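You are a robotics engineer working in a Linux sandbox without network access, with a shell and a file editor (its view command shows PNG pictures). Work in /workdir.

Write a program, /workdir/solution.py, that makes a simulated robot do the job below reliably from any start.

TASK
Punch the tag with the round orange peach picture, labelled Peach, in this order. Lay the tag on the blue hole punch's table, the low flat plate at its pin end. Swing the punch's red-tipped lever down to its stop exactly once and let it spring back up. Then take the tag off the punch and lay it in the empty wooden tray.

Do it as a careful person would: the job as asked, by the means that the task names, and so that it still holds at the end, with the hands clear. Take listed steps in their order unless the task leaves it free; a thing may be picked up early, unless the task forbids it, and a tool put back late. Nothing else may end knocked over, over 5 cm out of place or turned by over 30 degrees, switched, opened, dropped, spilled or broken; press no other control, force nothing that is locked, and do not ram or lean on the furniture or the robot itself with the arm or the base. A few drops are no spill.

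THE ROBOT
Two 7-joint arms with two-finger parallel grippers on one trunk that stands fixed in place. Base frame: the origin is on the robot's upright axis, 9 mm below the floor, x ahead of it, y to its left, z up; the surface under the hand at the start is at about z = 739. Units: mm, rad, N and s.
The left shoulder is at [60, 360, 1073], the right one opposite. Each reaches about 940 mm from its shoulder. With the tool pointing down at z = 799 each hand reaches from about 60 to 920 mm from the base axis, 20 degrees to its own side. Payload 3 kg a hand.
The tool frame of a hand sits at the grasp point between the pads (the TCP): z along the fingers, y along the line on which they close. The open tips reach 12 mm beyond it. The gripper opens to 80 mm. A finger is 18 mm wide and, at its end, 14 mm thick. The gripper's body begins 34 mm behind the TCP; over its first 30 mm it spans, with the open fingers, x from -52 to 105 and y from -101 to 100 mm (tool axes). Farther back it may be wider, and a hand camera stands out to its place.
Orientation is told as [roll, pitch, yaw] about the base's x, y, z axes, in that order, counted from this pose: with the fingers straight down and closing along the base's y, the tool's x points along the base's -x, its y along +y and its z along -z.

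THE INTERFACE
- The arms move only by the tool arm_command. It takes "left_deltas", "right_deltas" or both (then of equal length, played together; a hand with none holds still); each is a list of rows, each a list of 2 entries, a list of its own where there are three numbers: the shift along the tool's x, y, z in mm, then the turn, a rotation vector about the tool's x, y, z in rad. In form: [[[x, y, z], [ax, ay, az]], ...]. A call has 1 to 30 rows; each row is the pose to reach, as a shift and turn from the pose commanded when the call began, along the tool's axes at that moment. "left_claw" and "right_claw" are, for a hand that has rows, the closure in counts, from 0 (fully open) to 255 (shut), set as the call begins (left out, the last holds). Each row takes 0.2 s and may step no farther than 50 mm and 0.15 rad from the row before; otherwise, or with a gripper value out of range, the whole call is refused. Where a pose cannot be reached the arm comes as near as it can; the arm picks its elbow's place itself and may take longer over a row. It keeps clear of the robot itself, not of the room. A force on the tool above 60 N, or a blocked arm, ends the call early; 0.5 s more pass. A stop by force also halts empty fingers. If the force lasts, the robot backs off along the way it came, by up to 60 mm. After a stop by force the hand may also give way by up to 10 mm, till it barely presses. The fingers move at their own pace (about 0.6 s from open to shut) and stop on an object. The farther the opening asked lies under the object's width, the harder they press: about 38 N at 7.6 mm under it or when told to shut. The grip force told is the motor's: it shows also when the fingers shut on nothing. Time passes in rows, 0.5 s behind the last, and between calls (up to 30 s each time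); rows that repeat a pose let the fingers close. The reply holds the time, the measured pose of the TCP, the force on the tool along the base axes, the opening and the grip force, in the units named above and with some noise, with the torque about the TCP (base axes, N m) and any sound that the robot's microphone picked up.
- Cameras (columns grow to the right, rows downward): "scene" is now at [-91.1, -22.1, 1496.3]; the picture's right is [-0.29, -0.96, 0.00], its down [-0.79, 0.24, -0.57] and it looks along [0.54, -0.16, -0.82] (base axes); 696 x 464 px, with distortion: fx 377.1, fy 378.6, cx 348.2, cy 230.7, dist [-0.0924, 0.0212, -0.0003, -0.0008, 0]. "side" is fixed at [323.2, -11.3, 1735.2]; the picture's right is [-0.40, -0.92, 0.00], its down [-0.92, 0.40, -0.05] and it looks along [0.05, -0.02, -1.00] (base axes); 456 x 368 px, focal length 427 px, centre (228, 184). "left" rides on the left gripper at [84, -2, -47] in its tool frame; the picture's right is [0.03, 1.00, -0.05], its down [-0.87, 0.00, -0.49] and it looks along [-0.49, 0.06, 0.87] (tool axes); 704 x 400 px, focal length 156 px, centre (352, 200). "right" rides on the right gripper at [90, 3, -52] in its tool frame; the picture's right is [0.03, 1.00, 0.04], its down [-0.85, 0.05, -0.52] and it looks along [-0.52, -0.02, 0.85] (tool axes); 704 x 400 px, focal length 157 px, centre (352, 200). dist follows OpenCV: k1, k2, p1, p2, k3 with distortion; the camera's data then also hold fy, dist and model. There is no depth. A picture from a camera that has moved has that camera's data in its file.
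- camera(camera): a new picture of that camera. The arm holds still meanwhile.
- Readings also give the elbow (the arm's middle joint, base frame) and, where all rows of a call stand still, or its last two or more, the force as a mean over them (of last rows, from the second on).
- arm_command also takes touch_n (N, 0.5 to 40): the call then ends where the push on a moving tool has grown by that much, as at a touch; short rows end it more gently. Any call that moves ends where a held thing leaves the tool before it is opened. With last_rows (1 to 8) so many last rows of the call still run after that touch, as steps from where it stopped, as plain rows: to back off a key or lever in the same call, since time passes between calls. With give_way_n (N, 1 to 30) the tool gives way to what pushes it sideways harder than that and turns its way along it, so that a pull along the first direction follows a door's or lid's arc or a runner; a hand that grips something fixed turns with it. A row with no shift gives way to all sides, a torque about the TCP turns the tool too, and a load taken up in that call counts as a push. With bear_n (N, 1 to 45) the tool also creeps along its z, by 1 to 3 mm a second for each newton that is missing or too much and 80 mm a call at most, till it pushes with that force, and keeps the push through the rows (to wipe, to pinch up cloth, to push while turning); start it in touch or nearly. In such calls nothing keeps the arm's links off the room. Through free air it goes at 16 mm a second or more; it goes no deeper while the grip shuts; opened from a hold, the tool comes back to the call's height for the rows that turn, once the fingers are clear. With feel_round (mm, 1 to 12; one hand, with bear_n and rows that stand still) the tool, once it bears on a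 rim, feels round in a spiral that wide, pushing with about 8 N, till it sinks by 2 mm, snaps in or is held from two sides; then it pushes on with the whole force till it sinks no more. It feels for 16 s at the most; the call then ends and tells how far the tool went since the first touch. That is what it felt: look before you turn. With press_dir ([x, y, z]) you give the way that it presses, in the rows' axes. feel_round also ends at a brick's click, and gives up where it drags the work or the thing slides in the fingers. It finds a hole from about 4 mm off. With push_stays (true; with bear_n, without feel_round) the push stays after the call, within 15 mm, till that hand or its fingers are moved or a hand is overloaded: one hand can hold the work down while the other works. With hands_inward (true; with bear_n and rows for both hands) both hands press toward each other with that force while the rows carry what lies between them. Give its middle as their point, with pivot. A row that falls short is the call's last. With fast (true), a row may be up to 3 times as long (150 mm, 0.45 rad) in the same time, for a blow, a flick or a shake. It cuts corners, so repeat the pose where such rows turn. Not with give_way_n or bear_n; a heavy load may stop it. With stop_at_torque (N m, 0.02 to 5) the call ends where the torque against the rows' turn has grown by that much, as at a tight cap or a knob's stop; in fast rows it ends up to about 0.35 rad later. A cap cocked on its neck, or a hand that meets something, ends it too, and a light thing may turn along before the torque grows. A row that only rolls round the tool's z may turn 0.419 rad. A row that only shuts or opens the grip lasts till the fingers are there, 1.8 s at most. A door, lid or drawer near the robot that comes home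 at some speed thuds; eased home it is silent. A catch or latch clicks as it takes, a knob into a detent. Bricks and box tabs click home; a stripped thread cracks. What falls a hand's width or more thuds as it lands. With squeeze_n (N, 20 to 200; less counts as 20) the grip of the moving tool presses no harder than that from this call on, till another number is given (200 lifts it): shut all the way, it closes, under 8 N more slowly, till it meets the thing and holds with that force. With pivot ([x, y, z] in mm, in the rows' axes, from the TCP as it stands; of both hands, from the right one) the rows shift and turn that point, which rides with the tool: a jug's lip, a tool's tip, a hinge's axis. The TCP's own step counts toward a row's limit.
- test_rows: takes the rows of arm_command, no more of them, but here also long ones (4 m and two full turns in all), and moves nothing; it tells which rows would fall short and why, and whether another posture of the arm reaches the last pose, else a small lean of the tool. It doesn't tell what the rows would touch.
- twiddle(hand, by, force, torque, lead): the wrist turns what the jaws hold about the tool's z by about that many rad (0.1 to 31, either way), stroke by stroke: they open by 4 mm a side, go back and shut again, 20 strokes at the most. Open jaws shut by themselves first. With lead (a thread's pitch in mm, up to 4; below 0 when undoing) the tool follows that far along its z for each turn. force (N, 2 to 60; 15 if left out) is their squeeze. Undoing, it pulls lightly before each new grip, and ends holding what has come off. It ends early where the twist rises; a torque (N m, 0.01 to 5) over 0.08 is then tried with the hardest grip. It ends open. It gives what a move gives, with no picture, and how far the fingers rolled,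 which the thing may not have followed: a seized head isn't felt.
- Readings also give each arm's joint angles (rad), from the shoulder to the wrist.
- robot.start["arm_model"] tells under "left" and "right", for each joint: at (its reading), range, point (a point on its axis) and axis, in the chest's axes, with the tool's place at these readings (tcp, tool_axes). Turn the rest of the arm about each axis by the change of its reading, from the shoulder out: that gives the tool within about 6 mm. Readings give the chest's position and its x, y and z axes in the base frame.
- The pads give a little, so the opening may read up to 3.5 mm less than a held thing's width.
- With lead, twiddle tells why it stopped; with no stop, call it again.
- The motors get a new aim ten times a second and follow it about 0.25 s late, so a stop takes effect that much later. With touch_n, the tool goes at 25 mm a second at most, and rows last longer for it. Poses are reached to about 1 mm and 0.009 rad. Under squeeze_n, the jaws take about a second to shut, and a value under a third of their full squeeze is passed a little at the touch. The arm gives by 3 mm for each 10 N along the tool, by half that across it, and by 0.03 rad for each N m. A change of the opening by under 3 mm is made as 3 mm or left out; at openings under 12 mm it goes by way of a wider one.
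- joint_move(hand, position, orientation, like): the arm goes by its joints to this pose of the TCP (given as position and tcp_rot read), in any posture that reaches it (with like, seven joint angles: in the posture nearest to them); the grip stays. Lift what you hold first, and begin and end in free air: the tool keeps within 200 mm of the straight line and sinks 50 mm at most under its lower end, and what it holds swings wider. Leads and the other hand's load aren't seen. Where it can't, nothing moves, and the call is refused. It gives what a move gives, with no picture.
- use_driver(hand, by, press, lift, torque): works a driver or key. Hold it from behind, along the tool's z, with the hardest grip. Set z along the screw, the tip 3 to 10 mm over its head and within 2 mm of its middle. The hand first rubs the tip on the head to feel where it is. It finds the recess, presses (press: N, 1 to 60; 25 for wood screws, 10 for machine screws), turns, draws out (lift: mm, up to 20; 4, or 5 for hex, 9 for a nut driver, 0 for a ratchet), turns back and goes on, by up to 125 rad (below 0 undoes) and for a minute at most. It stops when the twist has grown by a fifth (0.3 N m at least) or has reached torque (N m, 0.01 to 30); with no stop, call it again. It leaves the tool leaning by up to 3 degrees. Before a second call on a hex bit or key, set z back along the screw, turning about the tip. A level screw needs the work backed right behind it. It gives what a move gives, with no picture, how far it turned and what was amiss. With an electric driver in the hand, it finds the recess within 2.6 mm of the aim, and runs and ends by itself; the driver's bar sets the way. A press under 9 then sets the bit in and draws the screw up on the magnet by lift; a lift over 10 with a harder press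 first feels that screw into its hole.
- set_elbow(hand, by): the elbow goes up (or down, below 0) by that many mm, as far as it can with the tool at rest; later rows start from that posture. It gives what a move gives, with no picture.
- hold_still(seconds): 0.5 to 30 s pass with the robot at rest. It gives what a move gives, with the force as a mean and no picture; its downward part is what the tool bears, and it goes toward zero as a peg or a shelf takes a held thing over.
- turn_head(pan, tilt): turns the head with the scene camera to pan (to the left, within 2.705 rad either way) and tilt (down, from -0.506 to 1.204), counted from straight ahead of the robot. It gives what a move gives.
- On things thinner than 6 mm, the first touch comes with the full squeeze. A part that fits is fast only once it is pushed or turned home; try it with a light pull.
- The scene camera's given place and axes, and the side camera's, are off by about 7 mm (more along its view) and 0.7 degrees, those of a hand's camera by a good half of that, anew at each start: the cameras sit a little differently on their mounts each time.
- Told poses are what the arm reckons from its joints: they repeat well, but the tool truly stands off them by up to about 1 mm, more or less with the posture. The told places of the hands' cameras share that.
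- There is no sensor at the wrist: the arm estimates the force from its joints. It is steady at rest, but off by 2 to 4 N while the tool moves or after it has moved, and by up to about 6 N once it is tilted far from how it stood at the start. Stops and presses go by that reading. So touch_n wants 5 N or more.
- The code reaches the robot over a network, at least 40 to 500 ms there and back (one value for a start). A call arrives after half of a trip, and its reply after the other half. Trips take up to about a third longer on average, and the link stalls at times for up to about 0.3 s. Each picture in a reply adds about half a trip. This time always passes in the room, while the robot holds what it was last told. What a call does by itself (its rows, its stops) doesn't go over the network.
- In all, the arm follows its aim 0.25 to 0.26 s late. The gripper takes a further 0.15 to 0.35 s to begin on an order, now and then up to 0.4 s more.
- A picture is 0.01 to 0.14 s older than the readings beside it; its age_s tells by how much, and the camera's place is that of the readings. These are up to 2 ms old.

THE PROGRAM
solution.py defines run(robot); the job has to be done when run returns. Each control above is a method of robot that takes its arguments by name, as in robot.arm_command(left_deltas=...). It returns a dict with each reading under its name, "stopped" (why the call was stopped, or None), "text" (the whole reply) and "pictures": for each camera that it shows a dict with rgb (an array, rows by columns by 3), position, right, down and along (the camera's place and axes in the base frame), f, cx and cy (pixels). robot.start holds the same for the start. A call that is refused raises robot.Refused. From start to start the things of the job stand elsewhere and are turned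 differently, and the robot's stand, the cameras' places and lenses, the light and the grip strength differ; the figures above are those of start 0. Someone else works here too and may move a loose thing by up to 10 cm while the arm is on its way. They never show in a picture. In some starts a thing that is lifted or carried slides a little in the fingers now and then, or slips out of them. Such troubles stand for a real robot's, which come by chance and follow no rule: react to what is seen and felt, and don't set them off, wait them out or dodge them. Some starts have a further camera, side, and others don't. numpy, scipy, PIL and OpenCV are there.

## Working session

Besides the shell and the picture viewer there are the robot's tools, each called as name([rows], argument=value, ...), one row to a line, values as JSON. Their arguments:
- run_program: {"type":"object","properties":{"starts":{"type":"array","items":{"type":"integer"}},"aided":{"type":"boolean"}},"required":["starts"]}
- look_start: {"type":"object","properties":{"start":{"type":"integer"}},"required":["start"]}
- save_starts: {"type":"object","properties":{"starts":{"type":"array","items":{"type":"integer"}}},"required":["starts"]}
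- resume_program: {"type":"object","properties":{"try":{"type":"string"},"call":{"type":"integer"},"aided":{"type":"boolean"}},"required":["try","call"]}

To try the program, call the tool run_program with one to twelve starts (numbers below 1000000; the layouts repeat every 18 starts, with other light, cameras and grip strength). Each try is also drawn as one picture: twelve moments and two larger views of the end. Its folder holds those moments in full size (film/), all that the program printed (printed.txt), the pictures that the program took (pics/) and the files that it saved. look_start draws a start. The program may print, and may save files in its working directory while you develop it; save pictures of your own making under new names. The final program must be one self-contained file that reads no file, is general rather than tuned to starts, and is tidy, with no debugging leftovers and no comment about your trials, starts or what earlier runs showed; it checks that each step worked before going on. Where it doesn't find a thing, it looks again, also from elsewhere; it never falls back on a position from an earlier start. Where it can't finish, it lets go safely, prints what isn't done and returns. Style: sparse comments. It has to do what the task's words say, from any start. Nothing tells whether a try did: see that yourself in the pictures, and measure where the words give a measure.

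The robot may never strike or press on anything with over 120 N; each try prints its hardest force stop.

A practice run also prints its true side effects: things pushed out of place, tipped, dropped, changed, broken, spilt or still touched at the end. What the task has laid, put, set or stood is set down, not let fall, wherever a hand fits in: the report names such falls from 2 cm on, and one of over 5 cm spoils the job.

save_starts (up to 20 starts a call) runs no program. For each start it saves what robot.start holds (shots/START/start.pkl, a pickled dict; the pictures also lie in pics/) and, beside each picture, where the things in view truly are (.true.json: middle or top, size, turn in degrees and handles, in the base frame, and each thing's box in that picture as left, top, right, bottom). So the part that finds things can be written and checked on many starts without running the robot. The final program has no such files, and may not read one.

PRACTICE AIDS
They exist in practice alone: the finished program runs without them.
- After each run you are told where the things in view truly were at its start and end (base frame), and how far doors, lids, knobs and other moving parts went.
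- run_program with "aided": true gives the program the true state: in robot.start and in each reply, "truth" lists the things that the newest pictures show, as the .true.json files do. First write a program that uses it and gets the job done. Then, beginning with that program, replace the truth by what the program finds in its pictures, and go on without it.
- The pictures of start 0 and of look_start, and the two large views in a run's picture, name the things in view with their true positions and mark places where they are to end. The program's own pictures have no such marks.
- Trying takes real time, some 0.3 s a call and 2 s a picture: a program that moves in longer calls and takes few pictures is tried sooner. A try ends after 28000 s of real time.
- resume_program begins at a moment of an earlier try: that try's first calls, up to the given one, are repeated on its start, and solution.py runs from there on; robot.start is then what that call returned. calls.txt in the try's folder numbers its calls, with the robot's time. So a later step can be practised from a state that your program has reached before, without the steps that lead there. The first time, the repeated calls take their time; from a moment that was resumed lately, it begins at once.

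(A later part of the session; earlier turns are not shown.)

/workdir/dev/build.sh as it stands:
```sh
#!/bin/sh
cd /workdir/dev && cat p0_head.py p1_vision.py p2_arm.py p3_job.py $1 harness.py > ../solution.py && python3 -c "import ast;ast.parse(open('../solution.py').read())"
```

```bash
cd /workdir/dev; cat p2_arm.py; cat harness.py inj.py cfg.py
```

```text
class Setback(Exception):
    """A move didn't go as meant; the step may be tried again."""


class GiveUp(Exception):
    """The job can't be finished."""


def leaning(heading, lean, roll=90):
    """Fingers one above the other, leaning toward the heading, with the camera on their right."""
    return about("ZYZ", [heading, -lean, roll]) @ DOWN


def raised(pose, height):
    return pose[0] + height * UP, pose[1]


def between(start, end, share):
    turn = Rotation.from_matrix(end[1] @ start[1].T).as_rotvec()
    return start[0] + (end[0] - start[0]) * share, Rotation.from_rotvec(turn * share).as_matrix() @ start[1]


def halfway(start, end):
    """The pose between two others, on the way round that the wrist's range allows."""
    turns = [axes @ DOWN for _, axes in (start, end)]
    yaw = np.mean([wrap(bearing((m[0, 0] + m[1, 1], m[1, 0] - m[0, 1])) - 100) + 100 for m in turns])
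    fingers = unit(start[1][:, 2] + end[1][:, 2])
    lean = np.degrees(np.arccos(min(-fingers[2], 1)))
    return (start[0] + end[0]) / 2, leaning(bearing(fingers), lean, yaw - bearing(fingers))


def line(start, end, step):
    turn = Rotation.from_matrix(end[1] @ start[1].T).magnitude()
    count = int(np.ceil(max(np.linalg.norm(end[0] - start[0]) / step, turn / 0.13, 1)))
    return [between(start, end, n / count) for n in range(1, count + 1)]


class Arm:
    """A pose is a pair of the TCP's place and the tool's axes."""

    def __init__(self, robot, side):
        self.robot, self.side = robot, side
        self.read(robot.start)
        self.aim = self.pose

    def read(self, reply):
        axes = Rotation.from_euler("xyz", reply[self.side + "_tcp_rot"]).as_matrix() @ DOWN
        self.pose = np.array(reply[self.side + "_position"], float), axes
        self.force = np.array(reply[self.side + "_wrist_force"], float)
        self.opening = reply[self.side + "_grip_width"]

    def rows(self, poses):
        place, axes = self.aim
        rows, last = [], np.zeros(3)
        for p, a in poses:
            turn = Rotation.from_matrix(axes.T @ a).as_rotvec()
            last = turn - 2 * np.pi * unit(turn) if np.linalg.norm(turn - last) > np.pi else turn
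            rows.append([((p - place) @ axes).tolist(), last.tolist()])
        return {self.side + "_deltas": rows}

    def reaches(self, poses):
        return "fall short" not in self.robot.test_rows(**self.rows(poses))["text"]

    def follow(self, poses, opening=None, may_stop=False, **options):
        """Returns whether the move was stopped."""
        if opening is not None:
            options[self.side + "_claw"] = int(round(255 * (1 - opening / 80)))
        for first in range(0, len(poses), 30):
            part = poses[first:first + 30]
            reply = self.robot.arm_command(**self.rows(part), **options)
            self.read(reply)
            short = np.linalg.norm(self.pose[0] - part[-1][0]) > 6 + 0.4 * np.linalg.norm(self.force)
            self.aim = self.pose if reply["stopped"] or short else part[-1]
            if reply["stopped"] or short:
                if may_stop:
                    return True
                raise Setback(reply["stopped"] or "the arm fell short")
        return False

    def move(self, *poses, step=35, **options):
        legs = zip((self.aim,) + poses, poses)
        return self.follow([pose for start, end in legs for pose in line(start, end, step)], **options)

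    def shift(self, by, **options):
        return self.move((self.aim[0] + by, self.aim[1]), **options)

    def grip(self, opening):
        self.follow([self.aim] * 5, opening, may_stop=True)

    def settle(self):
        """Comes to rest in free air and takes the measured pose as the commanded one."""
        self.follow([self.aim], may_stop=True)
        self.aim = self.pose

    def unwind(self, place):
        """Goes by the joints to this place, fingers down, in the posture nearest to the first one."""
        with contextlib.suppress(self.robot.Refused):
            self.read(self.robot.joint_move(hand=self.side, position=place.tolist(), orientation=[0, 0, 0],
                                            like=list(self.robot.start[self.side + "_joint angles"])))
            self.aim = self.pose

    def holds(self):
        return 0.35 < self.opening < 5


class Lane:
    """Poses of the leaning hand by its lower fingertip: how far along a heading, and how high."""

    def __init__(self, origin, floor, heading):
        self.origin, self.heading = np.r_[origin[:2], floor], heading
        self.ahead = about("z", heading)[:, 0]

    def along(self, points):
        return (points - self.origin) @ self.ahead

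    def pose(self, along, height, lean, opening=0):
        axes = leaning(self.heading, lean)
        return self.origin + along * self.ahead + height * UP - axes @ (0, opening / 2, FINGERTIP), axes


FINGERTIP, FINGER_THICKNESS, FINGER_WIDTH = 12.0, 14.0, 18.0
HAND_BODY = np.array([(x, y, -38) for x in (-52, 0, 55, 110) for y in (-100, -50, 0, 50, 100)
                      if x < 100 or abs(y) < 60], float)


def resting_tip_height(lean):
    """Height of the lower pad's tip when the finger's back rests on the desk."""
    return FINGER_THICKNESS * np.sin(np.radians(lean)) + 1


def lowest_tip_height(lean):
    """Height of the shut fingertips at which the hand's body just clears the desk."""
    return 100 * np.sin(np.radians(lean)) - 54.5 * np.cos(np.radians(lean)) + 2.5


def bowed(length, lean, share):
    """Run and rise of a held card whose end rests on a top: straight at share 0, end flat at 1."""
    slope = np.radians(90 - lean) * (1 - share * (1 - np.linspace(0, 1, 40) ** 2))
    return length * np.cos(slope).mean(), length * np.sin(slope).mean()


# ---- dev harness ----
import builtins, traceback, pickle, sys
np.set_printoptions(suppress=True, linewidth=250, precision=2)
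_S = {'T': {}, 'n': 0, 'notes': []}
def _log(*a):
    with open('log.txt', 'a') as f: builtins.print(*a, file=f)
def _things(r):
    t = r.get('truth')
    if t is None: return {}
    return {x['name']: x for x in (t if isinstance(t, list) else t['things'])}
def _boxes():
    t = _S['T']; out = {}
    if 'peach tag' in t and 'own_corners' in t['peach tag']:
        c = np.array(t['peach tag']['own_corners']); d = (c[2]+c[3]-c[0]-c[1])/2
        out['tag'] = np.r_[c.mean(0), bearing(d), np.linalg.norm(d)]
    if 'tag punch' in t and "tag punch's table" in t:
        p = t["tag punch's table"]; k = t['tag punch']['size'][1]/161; h = p['yaw']+90
        out['punch'] = np.r_[t['tag punch']['centre'][:2], t['tag punch']['foot_top_z'][0], h, 160.5*k]
    if 'wooden tag tray' in t:
        r = t['wooden tag tray']; out['tray'] = np.r_[r['centre'][:2], r['foot_top_z'][0], r['yaw'], r['size'][0]]
    return out
def note(*a):
    out = []
    for x in a:
        if isinstance(x, Job):
            B = _boxes()
            for k, b in B.items():
                m = getattr(x, k)
                if m is not None and (k == 'tag') == (a[0] in ('located', 'under')):
                    e = m.numbers[[0, 1, 2, 3, 6]] - b; e[3] = wrap(e[3], 360 if k == 'punch' else 180); out.append(f'{k} err {e.round(1)}')
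            if 'punch' in B: out.append('desk err %.1f' % (x.desk - B['punch'][2]))
            _S['notes'].append((a[0], _S['n'], {k: (v.numbers if isinstance(v, Box) else v) for k, v in vars(x).items() if k not in ('robot', 'arm', 'spare_arm', 'desk_front')}))
            pickle.dump(_S['notes'], open('notes.pkl', 'wb'))
        elif isinstance(x, (float, np.floating)): out.append('%.2f' % x)
        elif isinstance(x, tuple): out.append(np.array(x))
        else: out.append(x)
    _log('#', _S['n'], *out)
class _Proxy:
    def __init__(s, robot):
        s._r = robot; s.start = robot.start; s.Refused = robot.Refused; _S['T'].update(_things(robot.start))
    def __getattr__(s, name):
        def call(**kw):
            r = getattr(s._r, name)(**kw); _S['n'] += 1
            t = _things(r); _S['T'].update(t)
            f = sys._getframe(1); who = []
            while f and len(who) < 6:
                if isinstance(f.f_locals.get('self'), Job): who.append(f.f_code.co_name)
                f = f.f_back
            who = '<'.join(who[:2])
            if name == 'test_rows':
                if 'fall short' in r['text']: _log('s', _S['n'], 'short', r['text'][29:300].replace('\n', ' '))
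            elif name == 'camera': _log('c', _S['n'], who, kw['camera'])
            elif 'right_position' in r:
                p = np.array(r['right_position']); R = Rotation.from_euler('xyz', r['right_tcp_rot']).as_matrix() @ DOWN
                x = ''
                if 'own_corners' in t.get('peach tag', {}):
                    g = t['peach tag']; c = np.array(g['own_corners']); q = (c-p) @ R; z = _boxes().get('punch', [0]*3)[2]
                    x = 'depth %.1f x %.0f,%.0f y %.0f,%.0f z %.0f,%.0f,%.0f' % (12-q[:2, 2].mean(), q[:2, 0].mean(), q[2:, 0].mean(), q[:2, 1].mean(), q[2:, 1].mean(), c[:2, 2].mean()-z, g['centre'][2]-z, c[2:, 2].mean()-z)
                if t.get('tag punch lever', {}).get('now', 0) > 0.4: x += ' lever %.0f' % t['tag punch lever']['now']
                _log('#' if r['stopped'] and 'touch' not in who and 'feel' not in who else 'm', _S['n'], who, p.round(0), 'q', np.round(r['right_joint angles'], 1) if 'travel' in who or 'withdraw' in who else '', 'w', r['right_grip_width'], 'F', np.round(r['right_wrist_force']), x, r['stopped'] or '', *[l for l in r['text'].split('\n') if 'sound' in l or 'heard' in l])
            return r
        return call
_run = run
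def run(robot):
    try: _run(_Proxy(robot))
    except Exception: _log('#', traceback.format_exc()); builtins.print('CRASH')

import sys
def _who():
    f = sys._getframe(1); who = []
    while f:
        if isinstance(f.f_locals.get('self'), Job): who.append(f.f_code.co_name)
        f = f.f_back
    return '<'.join(who[:2])
_follow = Arm.follow
def _inj(self, poses, *a, **k):
    w = _who()
    if DROPS.get(w) and len(poses) > 3:
        n = max(int(len(poses) * DROPS[w].pop(0)), 1)
        _follow(self, poses[:n], *a, **k); _follow(self, [self.aim] * 5, 25); _follow(self, [self.aim] * 5, 0)
        if not self.holds(): raise Setback('injected drop')
        poses = poses[n:] or poses[-1:]
    return _follow(self, poses, *a, **k)
Arm.follow = _inj
DROPS={'travel<insert':[0.5]}
```

```bash
cd /workdir/dev; cat p3_job.py
```

```text
SHOULDER = np.array([60.0, -360.0, 1073.0])
REST, PARKING = (420, -80), (380, 680)
OVERHANG = 28.0


def apart(a, b):
    return np.linalg.norm((a.centre - b.centre)[:2]) + abs(wrap(a.heading - b.heading, 180))


def note(*a):
    pass


class Job:
    def __init__(self, robot):
        self.robot = robot
        self.arm, self.spare_arm = Arm(robot, "right"), Arm(robot, "left")
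        self.mount = np.zeros(6)
        self.desk = self.desk_front = self.tag = self.reel = self.punch = self.tray = None
        self.free_length = 0.0
        self.deepest_swing = 0.0

    # Moving about

    def clear(self, pose):
        """Whether the hand and its load are above the low things on the desk and off the punch."""
        reach = FINGERTIP + self.free_length
        half = self.arm.opening / 2 + FINGER_THICKNESS
        front = [(0, -half, FINGERTIP), (0, half, FINGERTIP)] + [(x, 0, reach) for x in (-32, 0, 32)]
        return self.free(pose[0] + np.r_[HAND_BODY, front] @ pose[1].T, 25)

    def free(self, points, height):
        along, aside, above = ((points - self.punch.centre) @ self.punch.axes).T
        at_lever = (np.abs(aside) < 36) & (along > -76) & (along < 125)
        return np.all(above > np.where(at_lever, 95 + 0.3 * along, np.where(self.punch.gap(points) < 20, 22, height)))

    def fits(self, pose):
        return self.free(pose[0] + HAND_BODY @ pose[1].T, -9)

    def room(self, points):
        """Level distance from the punch, the tray and the reel that bore the tag."""
        to_reel = np.linalg.norm((points - self.reel)[..., :2], axis=-1) - REEL_RADIUS
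        return np.min([self.punch.gap(points), self.tray.gap(points), to_reel], 0)

    def route(self, pose, *onward):
        """The lowest clear way to a pose that the arm can follow: straight, or bent back or forward."""
        start = self.arm.aim
        middle = halfway(start, pose)
        ahead = self.punch.axes[:, 0]
        routes = []
        for bend in (0, -abs((pose[0] - start[0]) @ ahead) / 2 - 5, 70):
            for level in min(start[0][2], pose[0][2]) + np.arange(0, 200, 12):
                stops = [(np.r_[place[:2], max(place[2], level)], axes)
                         for place, axes in (start, (middle[0] + bend * ahead, middle[1]), pose)]
                if all(map(self.clear, line(*stops[:2], 15) + line(*stops[1:], 15))):
                    break
            routes.append((level, stops + [pose]))
        return first(route for _, route in sorted(routes, key=lambda r: r[0]) if self.arm.reaches([*route, *onward]))

    def travel(self, *choices, **options):
        """Goes to the first of these poses that is in reach."""
        route = first(map(self.route, choices))
        if route is None:
            raise Setback("a place is out of reach")
        self.arm.move(*route, **options)
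        self.arm.settle()

    def withdraw(self):
        """Backs the hand off and up to its place of rest, and brings the arm into an easy posture."""
        place, axes = self.arm.aim
        rest = np.r_[REST, self.desk + 250]
        behind = place - 25 * axes[:, 2] * (1, 1, 0)
        self.arm.move((behind, axes), (np.r_[behind[:2], max(place[2], self.desk + 190)], axes), may_stop=True)
        self.arm.move((rest, DOWN), may_stop=True)
        if self.arm.pose[0][2] > self.desk + 180:
            self.arm.unwind(rest)

    # Finding things

    def view(self, camera="right"):
        picture = self.robot.camera(camera=camera)["pictures"][camera]
        return View(picture, self.mount * (camera == "right"))

    def look(self, target, distance, turn=0, lean=20, roll=50):
        """A picture from the hand, which leans away from its shoulder as far as its reach asks."""
        distance += self.free_length
        offset = (60 - 0.3 * distance, 0, distance)
        lean -= max(520 - np.linalg.norm((target - SHOULDER)[:2]), 0) / 7
        stances = [leaning(bearing(target - SHOULDER) + turn - aside, max(lean + more, 0), roll + aside / 2)
                   for aside, more in ((0, 0), (0, -15), (40, 10), (turn, 20), (0, -45), (80, 20))]
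        self.travel(*[(target - axes @ offset, axes) for axes in stances], opening=0)
        return self.view()

    def overviews(self):
        yield self.view("scene")
        for x, y in ((480, 100), (450, -200), (480, 330), (620, 150)):
            yield self.look(np.array([x, y, self.desk]), 250, lean=25)
            self.robot.turn_head(pan=float(np.arctan2(y, x)), tilt=0.95)
            yield self.view("scene")

    def search(self, finder, name, *views):
        for view in itertools.chain(views, self.overviews()):
            found = finder(view, self.desk)
            if found:
                return found
        raise Setback(f"the {name} was not found")

    def confirm(self, box, outlines):
        """The box as the hand now sees it, or None if it is no longer there."""
        seen = fit([self.view()], box, outlines, SLIDES, (6, 3, 2))
        note("confirm", seen.support, seen.numbers[:4] - box.numbers[:4])
        ends, sides = seen.support.reshape(2, 2).max(1)
        return seen if apart(seen, box) < 9 and min(ends, sides) > 0.45 else None

    def measure_camera(self):
        tag = self.search(find_tag, "peach tag")
        sightings = []
        for stance in ((170, 0, 25, -70), (150, 30, 35, -20), (130, 0, 25, 110), (190, -20, 45, 40), (120, -50, 45, 90)):
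            view = self.look(tag.centre, *stance)
            seen = first(find_tag(view, self.desk + error) for error in (0, 15, -15, 30))
            if seen:
                tag = fit([view], seen.facing(tag.heading), TAG, np.zeros(9), (2,))
                sightings.append(tag)
        mount, tag, support = calibrate(sightings) if len(sightings) >= 4 else (None, None, 0)
        note("calib", len(sightings), mount, support)
        if support < 0.7:
            raise Setback("the views of the peach tag don't agree")
        self.mount, self.tag = mount, tag.facing(self.punch.heading)
        self.reel = self.tag.centre

    def measure_punch(self):
        scale = self.tag.length / TAG_SIZE[0]
        for _ in range(3):
            views = [self.look(self.punch.centre, *stance) for stance in ((220, 0, 20, 150), (200, -30, 40, 60))]
            guesses = [Box(self.punch.numbers[:6], scale * PUNCH_SIZE)]
            guesses += filter(None, (find_punch(views[0], self.desk + error, [scale]) for error in (0, 14, -14)))
            punch = max((fit(views, guess, PUNCH, STANDS, (16, 10, 6, 3, 2)) for guess in guesses),
                        key=lambda p: p.support.mean())
            note("punch", np.array([e.support(punch).mean() for e in punch.edges]))
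            if punch.support.mean() > 0.55 and min(e.support(punch).mean() for e in punch.edges) > 0.25:
                self.punch = punch
                return
            self.punch = self.search(find_punch, "punch")
        raise Setback("the views of the punch don't agree")

    def measure_tray(self):
        flat_things = []
        for _ in range(4):
            above = self.look(self.tray.centre, 210, -20, 20, 150)
            guess = self.search(lambda view, desk: find_tray(view, desk, flat_things), "tray", above)
            centred = np.linalg.norm(self.tray.centre - guess.centre) < 45
            self.tray = guess
            if centred:
                views = [above, self.look(guess.centre, 200, -20, 20, 60)]
                self.tray = fit(views, guess, TRAY, (12, 12, 0, 6, 0, 0, 15, 15, 12), (14, 8, 4, 3))
                note("tray", self, self.tray.support, self.tray.size)
                if self.tray.size[2] < 7:
                    flat_things.append(self.tray.centre)
                elif self.tray.support.mean() > 0.6:
                    return
        raise Setback("the views of the tray don't agree")

    def locate_tag(self):
        """Measures how the tag lies, beginning where it is thought to be."""
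        for _ in range(3):
            views = [self.look(self.tag.centre, *stance) for stance in ((140, 0, 22, 150), (140, -45, 35, 90))]
            for guess in itertools.chain([self.tag], (find_print(v, self.desk, self.tag.size) for v in views)):
                tag = guess and measure_tag(views, guess)
                if tag and (peach_likeness(views[0], tag) > 0.6 or self.punch.gap(tag.centre) < 15):
                    self.tag = tag.facing(self.punch.heading)
                    note("located", self, self.tag.numbers[4:6], self.seat_error())
                    return
            self.tag = Box(self.search(find_tag, "peach tag", *views).numbers[:6], self.tag.size)
        raise Setback("the views of the peach tag don't agree")

    def seat_error(self):
        """How far the tag's end lies short of the back stop and beside it, and the tag's skew."""
        short, aside, _ = (on_punch(self.punch, BACK_STOP) - self.tag.point((0.5, 0, 0))) @ self.punch.axes
        return short, abs(aside), abs(wrap(self.tag.heading - self.punch.heading))

    def in_slot(self):
        short, aside, skew = self.seat_error()
        above = self.tag.point((0.5, 0, 0))[2] - on_punch(self.punch, BACK_STOP)[2]
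        return -8 < short < 34 and aside < 28 and skew < 35 and abs(above) < 6

    # Handling the tag

    def touch(self, pose, margin):
        """Lowers the hand to a pose in which it should just touch; returns how much higher it does."""
        self.arm.move(raised(pose, margin), step=10)
        self.arm.settle()
        touched = self.arm.move(raised(pose, -margin - 3), step=1, touch_n=6, may_stop=True)
        excess = self.arm.pose[0][2] - pose[0][2]
        note("touch", touched, excess)
        if not touched or abs(excess) > margin - 1:
            raise Setback("the desk wasn't felt where it should be")
        return excess

    def reach_under(self, lean, opening):
        """Brings the lower finger down before the tag's near end; returns the lane from that end."""
        lane = Lane(self.tag.point(NEAR_END), self.desk, self.tag.heading)
        self.travel(lane.pose(-14, 48, lean, opening), opening=opening)
        seen = self.confirm(self.tag, TAG)
        if seen and not self.overhangs():
            self.desk += self.touch(lane.pose(-14, resting_tip_height(lean), lean, opening), 9)
            self.punch = Box(self.punch.centre[:2], self.desk, self.punch.numbers[3:])
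            seen = self.confirm(self.tag, TAG)
        if not seen:
            raise Setback("the tag has moved")
        self.tag = seen
        note("under", self)
        return Lane(seen.point(NEAR_END), self.desk, seen.heading)

    def scoop(self):
        """Takes the overhanging end; the grip shuts fully only after a lift, so that the tag isn't kinked."""
        lean, opening = 40, 46
        lane = self.reach_under(lean, opening)
        edge = self.tag.point(NEAR_END)[2] - self.desk
        tip = edge - 11 if self.overhangs() else max(resting_tip_height(lean) + 0.5, edge - 11)
        under = (edge - tip) * np.tan(np.radians(lean)) + 1
        self.arm.move(lane.pose(-10, tip, lean, opening), lane.pose(under, tip, lean, opening), step=4)
        self.arm.grip(5.5)
        self.arm.move(lane.pose(under + 18, tip + 26, 43), step=4)
        self.arm.grip(0)
        self.carry(11, lane.pose(25, 110, 45))

    def draw_out(self):
        """Takes the end that juts out of the punch; the back stop lets it ride up the lower pad."""
        lean, opening = 35, 28
        lane = self.reach_under(lean, opening)
        tip = resting_tip_height(lean) + 0.3
        slack = max(self.seat_error()[0], 0)
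        self.arm.move(lane.pose(slack + 3.5, tip, lean, opening), step=3)
        self.arm.move(lane.pose(slack + 6, tip + 8, 38, opening), lane.pose(slack + 10, 24, 44, opening), step=3)
        self.arm.grip(0)
        self.carry(14, lane.pose(slack - 35, 35, 45), lane.pose(slack - 65, 100, 45))

    def carry(self, depth, *poses):
        if not self.arm.holds():
            raise Setback("the tag wasn't caught")
        self.free_length = self.tag.length - depth
        self.arm.move(*poses, step=12)

    def carrying(self):
        """Whether the tag is in the grip; one that has slipped out is expected below the hand."""
        if self.free_length and not self.arm.holds():
            place, axes = self.arm.pose
            self.expect_tag(np.r_[(place + 45 * axes[:, 2])[:2], self.desk], bearing(axes[:, 2]))
        return self.free_length > 0

    def expect_tag(self, centre, heading):
        self.tag, self.free_length = Box(centre, heading, 0, 0, self.tag.size), 0.0

    def pick_up(self):
        """Takes the tag, or first brings it to where it can be taken; returns whether it is held."""
        end = self.tag.point(NEAR_END)
        juts = end[2] > self.desk + 14 and min(self.punch.gap(end), self.tray.gap(end)) > 12
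        if self.in_slot():
            self.draw_out()
        elif self.overhangs() or juts and self.fits(Lane(end, self.desk, self.tag.heading).pose(0, 30, 40)):
            self.scoop()
        else:
            self.slide(self.way_to_edge(), self.desk)
        return self.carrying()

    def laying(self, lane, end, level, lean, share):
        """The pose that puts the held tag's far end at this place, bowed by this share."""
        run, rise = bowed(self.free_length, lean, share)
        return lane.pose(end - run, max(level + rise, lowest_tip_height(lean)), lean)

    def insert(self):
        stop = on_punch(self.punch, BACK_STOP)
        lane = Lane(stop, self.desk, self.punch.heading)
        plate, landing = stop[2] - self.desk, -0.35 * self.punch.length
        self.travel(self.laying(lane, landing - 15, plate + 17, 45, 0), step=25)
        if not self.confirm(self.punch, PUNCH):
            self.measure_punch()
            return
        self.arm.move(*[self.laying(lane, landing, plate, 45, share) for share in (0, 0.5, 1)], step=6)
        self.arm.move(self.laying(lane, -2, plate, 45, 1), step=4)
        self.expect_tag(stop - self.tag.length / 2 * lane.ahead, lane.heading)
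        self.arm.grip(20)
        self.arm.grip(56)
        self.arm.shift(-20 * lane.ahead, step=5)
        self.arm.shift(30 * UP)

    def nudge(self, distance):
        edge, axes = self.tag.point(NEAR_END), self.punch.axes @ DOWN
        behind = np.r_[edge[:2], self.desk + FINGERTIP + 1.5] - (FINGER_WIDTH / 2 + 8) * self.punch.axes[:, 0]
        self.travel((behind + 30 * UP, axes), opening=0)
        self.arm.move((behind, axes), (behind + (8 + distance) * self.punch.axes[:, 0], axes), (behind, axes), step=4)
        self.arm.shift(30 * UP)

    def setting_down(self, lane, lean):
        """Poses that lower the held tag onto the lane's origin, and those that then lead away from it."""
        poses = [self.laying(lane, self.tag.length / 2 - 3, TRAY_FLOOR + above, lean, share)
                 for above, share in ((25, 0), (0, 0), (0, 0.5), (0, 1))]
        place, axes = poses[-1]
        return poses, [(place - 8 * lane.ahead + rise * UP, axes) for rise in (0, 70)]

    def set_down(self, lane, poses, away):
        self.arm.move(*poses[1:], step=6)
        self.expect_tag(lane.origin + 5 * lane.ahead + TRAY_FLOOR * UP, lane.heading)
        self.arm.grip(16)
        self.arm.grip(28)
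        self.arm.move(*away, step=6)

    def tray_approach(self):
        """A lane and poses with which the tag fits the tray, the hand misses the punch and the arm reaches."""
        easiest = bearing(self.tray.centre - SHOULDER) - 65

        def cost(choice):
            turn, lean = choice
            askew = abs(wrap(turn, 90)) / 2 + 12 * (abs(wrap(turn, 180)) > 45)
            return abs(wrap(self.tray.heading + turn - easiest)) / 3 + askew - 2 * lean

        for turn, lean in sorted(itertools.product(range(0, 360, 15), range(45, 10, -5)), key=cost):
            spare = self.tray.size - 2 * TRAY_WALL - np.abs(about("z", turn)) @ self.tag.size
            lane = Lane(self.tray.centre, self.desk, wrap(self.tray.heading + turn))
            poses, away = self.setting_down(lane, lean)
            if spare[:2].min() > 16 and abs(lane.heading) < 115 and self.fits(poses[-1]) and self.route(*poses, *away):
                note("approach", lane.heading, turn, lean)
                return lane, poses, away
        raise Setback("the tray is out of reach")

    def put_in_tray(self):
        lane, poses, away = self.tray_approach()
        self.travel(poses[0], step=25)
        if self.confirm(self.tray, TRAY):
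            self.set_down(lane, poses, away)
        else:
            self.measure_tray()

    def let_go(self):
        """Lays a tag that is still held on the desk before the punch."""
        with contextlib.suppress(Setback, self.robot.Refused):
            if self.carrying():
                lane = Lane(self.punch.point((-0.92, 0, 0)), self.desk, self.punch.heading)
                poses, away = self.setting_down(lane, 45)
                self.travel(poses[0], step=25)
                self.set_down(lane, poses, away)

    def swing_lever(self):
        """Leads the handle down its arc in small steps, through the cut and onto the stop, and back."""
        pivot = on_punch(self.punch, PIVOT)
        lever = (on_punch(self.punch, PRESS_POINT) - pivot) @ self.punch.axes

        def pose(angle):
            return pivot + self.punch.axes @ about("y", angle) @ lever + FINGERTIP * UP, self.punch.axes @ DOWN

        self.travel(raised(pose(0), 50), opening=0)
        if not self.confirm(self.punch, PUNCH):
            self.measure_punch()
            self.persist(self.lay_on_punch)
            raise Setback("the punch has moved")
        self.arm.move(pose(-4), step=10)
        idle = self.arm.force[2]
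        for angle in np.arange(3, 42, 1.5):
            stopped = self.arm.move(pose(angle), pose(angle), step=3, may_stop=True)
            rise = self.arm.pose[0][2] - FINGERTIP - pivot[2]
            swing = np.degrees(np.arctan2(lever[2], lever[0]) - np.arcsin(rise / np.linalg.norm(lever)))
            stalled = swing < self.deepest_swing + 0.3 and swing > LEVER_SWING - 3
            self.deepest_swing = max(self.deepest_swing, swing)
            if stopped or self.arm.force[2] - idle > (14 if stalled else 50):
                break
        note("lever", angle, swing, self.arm.force)
        self.arm.move(*[pose(a) for a in np.linspace(swing, -8, 10)], step=4)
        self.arm.shift(40 * UP)

    # Sliding a tag that lies too low for a finger to get under it

    def overhangs(self):
        front = self.desk_front
        return (front is not None and front.along(self.tag.point(NEAR_END)) < 9 - OVERHANG
                and abs(wrap(self.tag.heading - front.heading)) < 25)

    def feel_desk_front(self):
        """The lane that leads onto the desk from its near edge, which is felt out at two clear places."""
        strips = [np.linspace((200, y, self.desk), (420, y, self.desk), 45) for y in range(-200, 320, 20)]
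        strips = [s for s in strips if min(self.room(s).min(), self.tag.gap(s).min()) > 22]
        if len(strips) < 2:
            raise GiveUp("the desk's edge isn't clear")
        brinks = []
        for strip in strips[0], strips[-1]:
            off, on = strip[[0, -1]] + FINGERTIP * UP
            axes = leaning(0, 0, 180)
            self.travel(((off + on) / 2 + 30 * UP, axes), opening=0)
            for _ in range(6):
                spot = (off + on) / 2
                self.arm.move((spot + 6 * UP, axes))
                self.arm.settle()
                felt = self.arm.move((spot - 6 * UP, axes), step=2, touch_n=6, may_stop=True)
                off, on = (off, spot) if felt else (spot, on)
                self.arm.move((spot + 8 * UP, axes))
            brinks.append((off + on) / 2 + (FINGER_WIDTH / 2, 0, 0))
        note("brinks", *brinks)
        return Lane(brinks[0], self.desk, bearing(brinks[1] - brinks[0]) - 90)

    def way_to_edge(self):
        """Poses of the tag from where it lies to where it overhangs, round the things in between."""
        front = self.desk_front = self.desk_front or self.feel_desk_front()
        rim = np.r_[RIM.low[::4], CORNERS] * self.tag.size
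        axes = about("z", self.tag.heading + wrap(front.heading - self.tag.heading, 180))
        start = np.r_[self.tag.centre[:2], self.desk], about("z", self.tag.heading)

        def cost(way):
            centres = np.array([centre for centre, _ in way])
            squeeze = np.maximum(8 - self.room(np.array([c + rim @ a.T for c, a in way])).min(1), 0)
            return len(way) + squeeze.sum() + np.maximum(18 - front.along(centres), 0).sum()

        for aside in (0, -50, 50, -100, 100, -150, 150):
            end = self.punch.centre + aside * self.punch.axes[:, 1]
            lane = Lane(end - (front.along(end) + OVERHANG) * front.ahead, self.desk, front.heading)
            goal = lane.origin + self.tag.length / 2 * lane.ahead, axes
            if self.room(goal[0] + rim @ axes.T).min() > 8 and self.route(*(lane.pose(-12, h, 40, 46) for h in (48, -11))):
                bends = [(start[0] + (dx, dy, 0), a) for dx in range(-120, 90, 30) for dy in range(-120, 121, 30)
                         for a in (start[1], axes)]
                return min((line(start, bend, 8) + line(bend, goal, 8) for bend in bends), key=cost)
        raise GiveUp("the tag lies flat and the desk's edge is out of reach")

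    def slide(self, way, level):
        """Presses the fingertips on a low part of the tag and leads it along these poses."""
        start = np.r_[self.tag.centre[:2], level], about("z", self.tag.heading)
        spots = sorted(((u, v, 0) for v in (0, -0.25, 0.25) for u in (0.15, -0.33, 0.33)),
                       key=lambda spot: max(self.tag.point(spot)[2] - level, 4))
        for spot, yaw in itertools.product(spots, (0, 90, 180, 45, 135, -45)):
            hand = about("z", yaw - self.tag.heading) @ DOWN
            poses = [(c + a @ (spot * self.tag.size) + FINGERTIP * UP, a @ hand) for c, a in [start] + way]
            if self.desk_front:
                poses = list(itertools.takewhile(lambda pose: self.desk_front.along(pose[0]) > 16, poses))
            if len(poses) > 1 and all(map(self.fits, poses)) and self.route(raised(poses[0], 30), *poses[::-4][::-1]):
                self.travel(raised(poses[0], 30), opening=0)
                depth = self.touch(poses[0], 9) - 1.5
                self.arm.follow([raised(pose, depth) for pose in poses])
                self.arm.shift(30 * UP, step=10)
                centre, axes = way[len(poses) - 2]
                self.expect_tag(centre, bearing(axes[:, 0]))
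                return
        raise Setback("the tag can't be reached where it lies")

    def slide_off_rim(self):
        floor = self.desk + TRAY_FLOOR
        ends = [(np.r_[box.centre[:2], floor], about("z", box.heading))
                for box in (self.tag, self.tray.facing(self.tag.heading))]
        self.slide(line(*ends, 6), floor)

    # The steps: each looks first, tells whether it is done and otherwise acts once.

    def survey(self):
        if self.desk is None:
            hands = min(self.spare_arm.pose[0][2], self.arm.pose[0][2])
            views = [View(self.robot.start["pictures"][name]) for name in ("scene", "left", "right")]
            self.desk = desk_height(views, hands - 450, hands - 170)
        self.spare_arm.move((np.r_[PARKING, self.desk + 380], DOWN))
        self.arm.move((np.r_[REST, max(self.arm.aim[0][2], self.desk + 280)], DOWN), opening=0)
        scene = View(self.robot.start["pictures"]["scene"])
        self.punch = self.search(find_punch, "punch", scene)
        self.tray = self.search(find_tray, "tray", scene)
        self.measure_camera()
        self.measure_punch()
        self.desk = self.punch.centre[2]
        note("survey", self)
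        return True

    def lay_on_punch(self):
        if not self.carrying():
            self.locate_tag()
            short, aside, skew = self.seat_error()
            if self.in_slot() and aside < 10 and skew < 12:
                return short < 6 or self.nudge(short - 3)
        if self.carrying() or self.pick_up():
            self.insert()
        return False

    def punch_once(self):
        if self.deepest_swing < 8:
            self.swing_lever()
        if self.deepest_swing < LEVER_SWING - 3:
            raise GiveUp("the lever didn't reach its stop")
        seen = fit([self.look(self.punch.centre, 210, 0, 30, 20)], self.punch, PUNCH, SLIDES, (6, 3, 2))
        note("sprang", seen.edges[1].support(seen))
        return seen.edges[PUNCH.index(HANDLE)].support(seen, 2).mean() > 0.5

    def lay_in_tray(self):
        if not self.carrying():
            self.measure_tray()
            self.locate_tag()
            corners = self.tag.point(CORNERS)
            if self.tray.gap(corners).max() < 0 and corners[:, 2].max() < self.desk + TRAY_HEIGHT - 3:
                return True
            if self.tray.gap(np.array([self.tag.centre, corners[corners[:, 2].argmin()]])).max() < 0:
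                self.slide_off_rim()
                return False
        if self.carrying() or self.pick_up():
            self.put_in_tray()
        return False

    def persist(self, step):
        trouble = "it didn't come out right"
        for _ in range(10):
            try:
                if step():
                    return
            except (Setback, self.robot.Refused) as setback:
                trouble = setback
                note("SETBACK", str(setback))
                self.carrying()
                self.withdraw()
        raise GiveUp(trouble)


def run(robot):
    job = Job(robot)
    steps = [(job.survey, "finding the things"), (job.lay_on_punch, "laying the tag on the punch"),
             (job.punch_once, "punching it"), (job.lay_in_tray, "laying it in the tray")]
    try:
        while steps:
            job.persist(steps[0][0])
            steps.pop(0)
    except GiveUp as reason:
        print(f"Not done: {', '.join(name for _, name in steps)} ({reason}).")
        job.let_go()
    job.withdraw()
```

```bash
cd /workdir/dev; ./build.sh; grep -c DROPS ../solution.py; cat lg.sh ed.py
```

```text
0
#!/bin/bash
# lg.sh [pattern]  : logs of the latest run
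cd /workdir; n=$(ls runs | tail -1 | cut -c1-3)
for d in runs/${2:-$n}_*; do echo "== $d"; grep -E "${1:-^#}" $d/log.txt | grep -v "travel<look\|^c "; done
def sub(f,*pairs):
    s=open('/workdir/dev/'+f).read()
    for a,b in zip(pairs[::2],pairs[1::2]):
        assert a in s,a
        s=s.replace(a,b)
    open('/workdir/dev/'+f,'w').write(s)
def between(f,a,b,new):
    s=open('/workdir/dev/'+f).read();i=s.index(a);j=s.index(b,i+1) if b else len(s)
    open('/workdir/dev/'+f,'w').write(s[:i]+new+s[j:])
```

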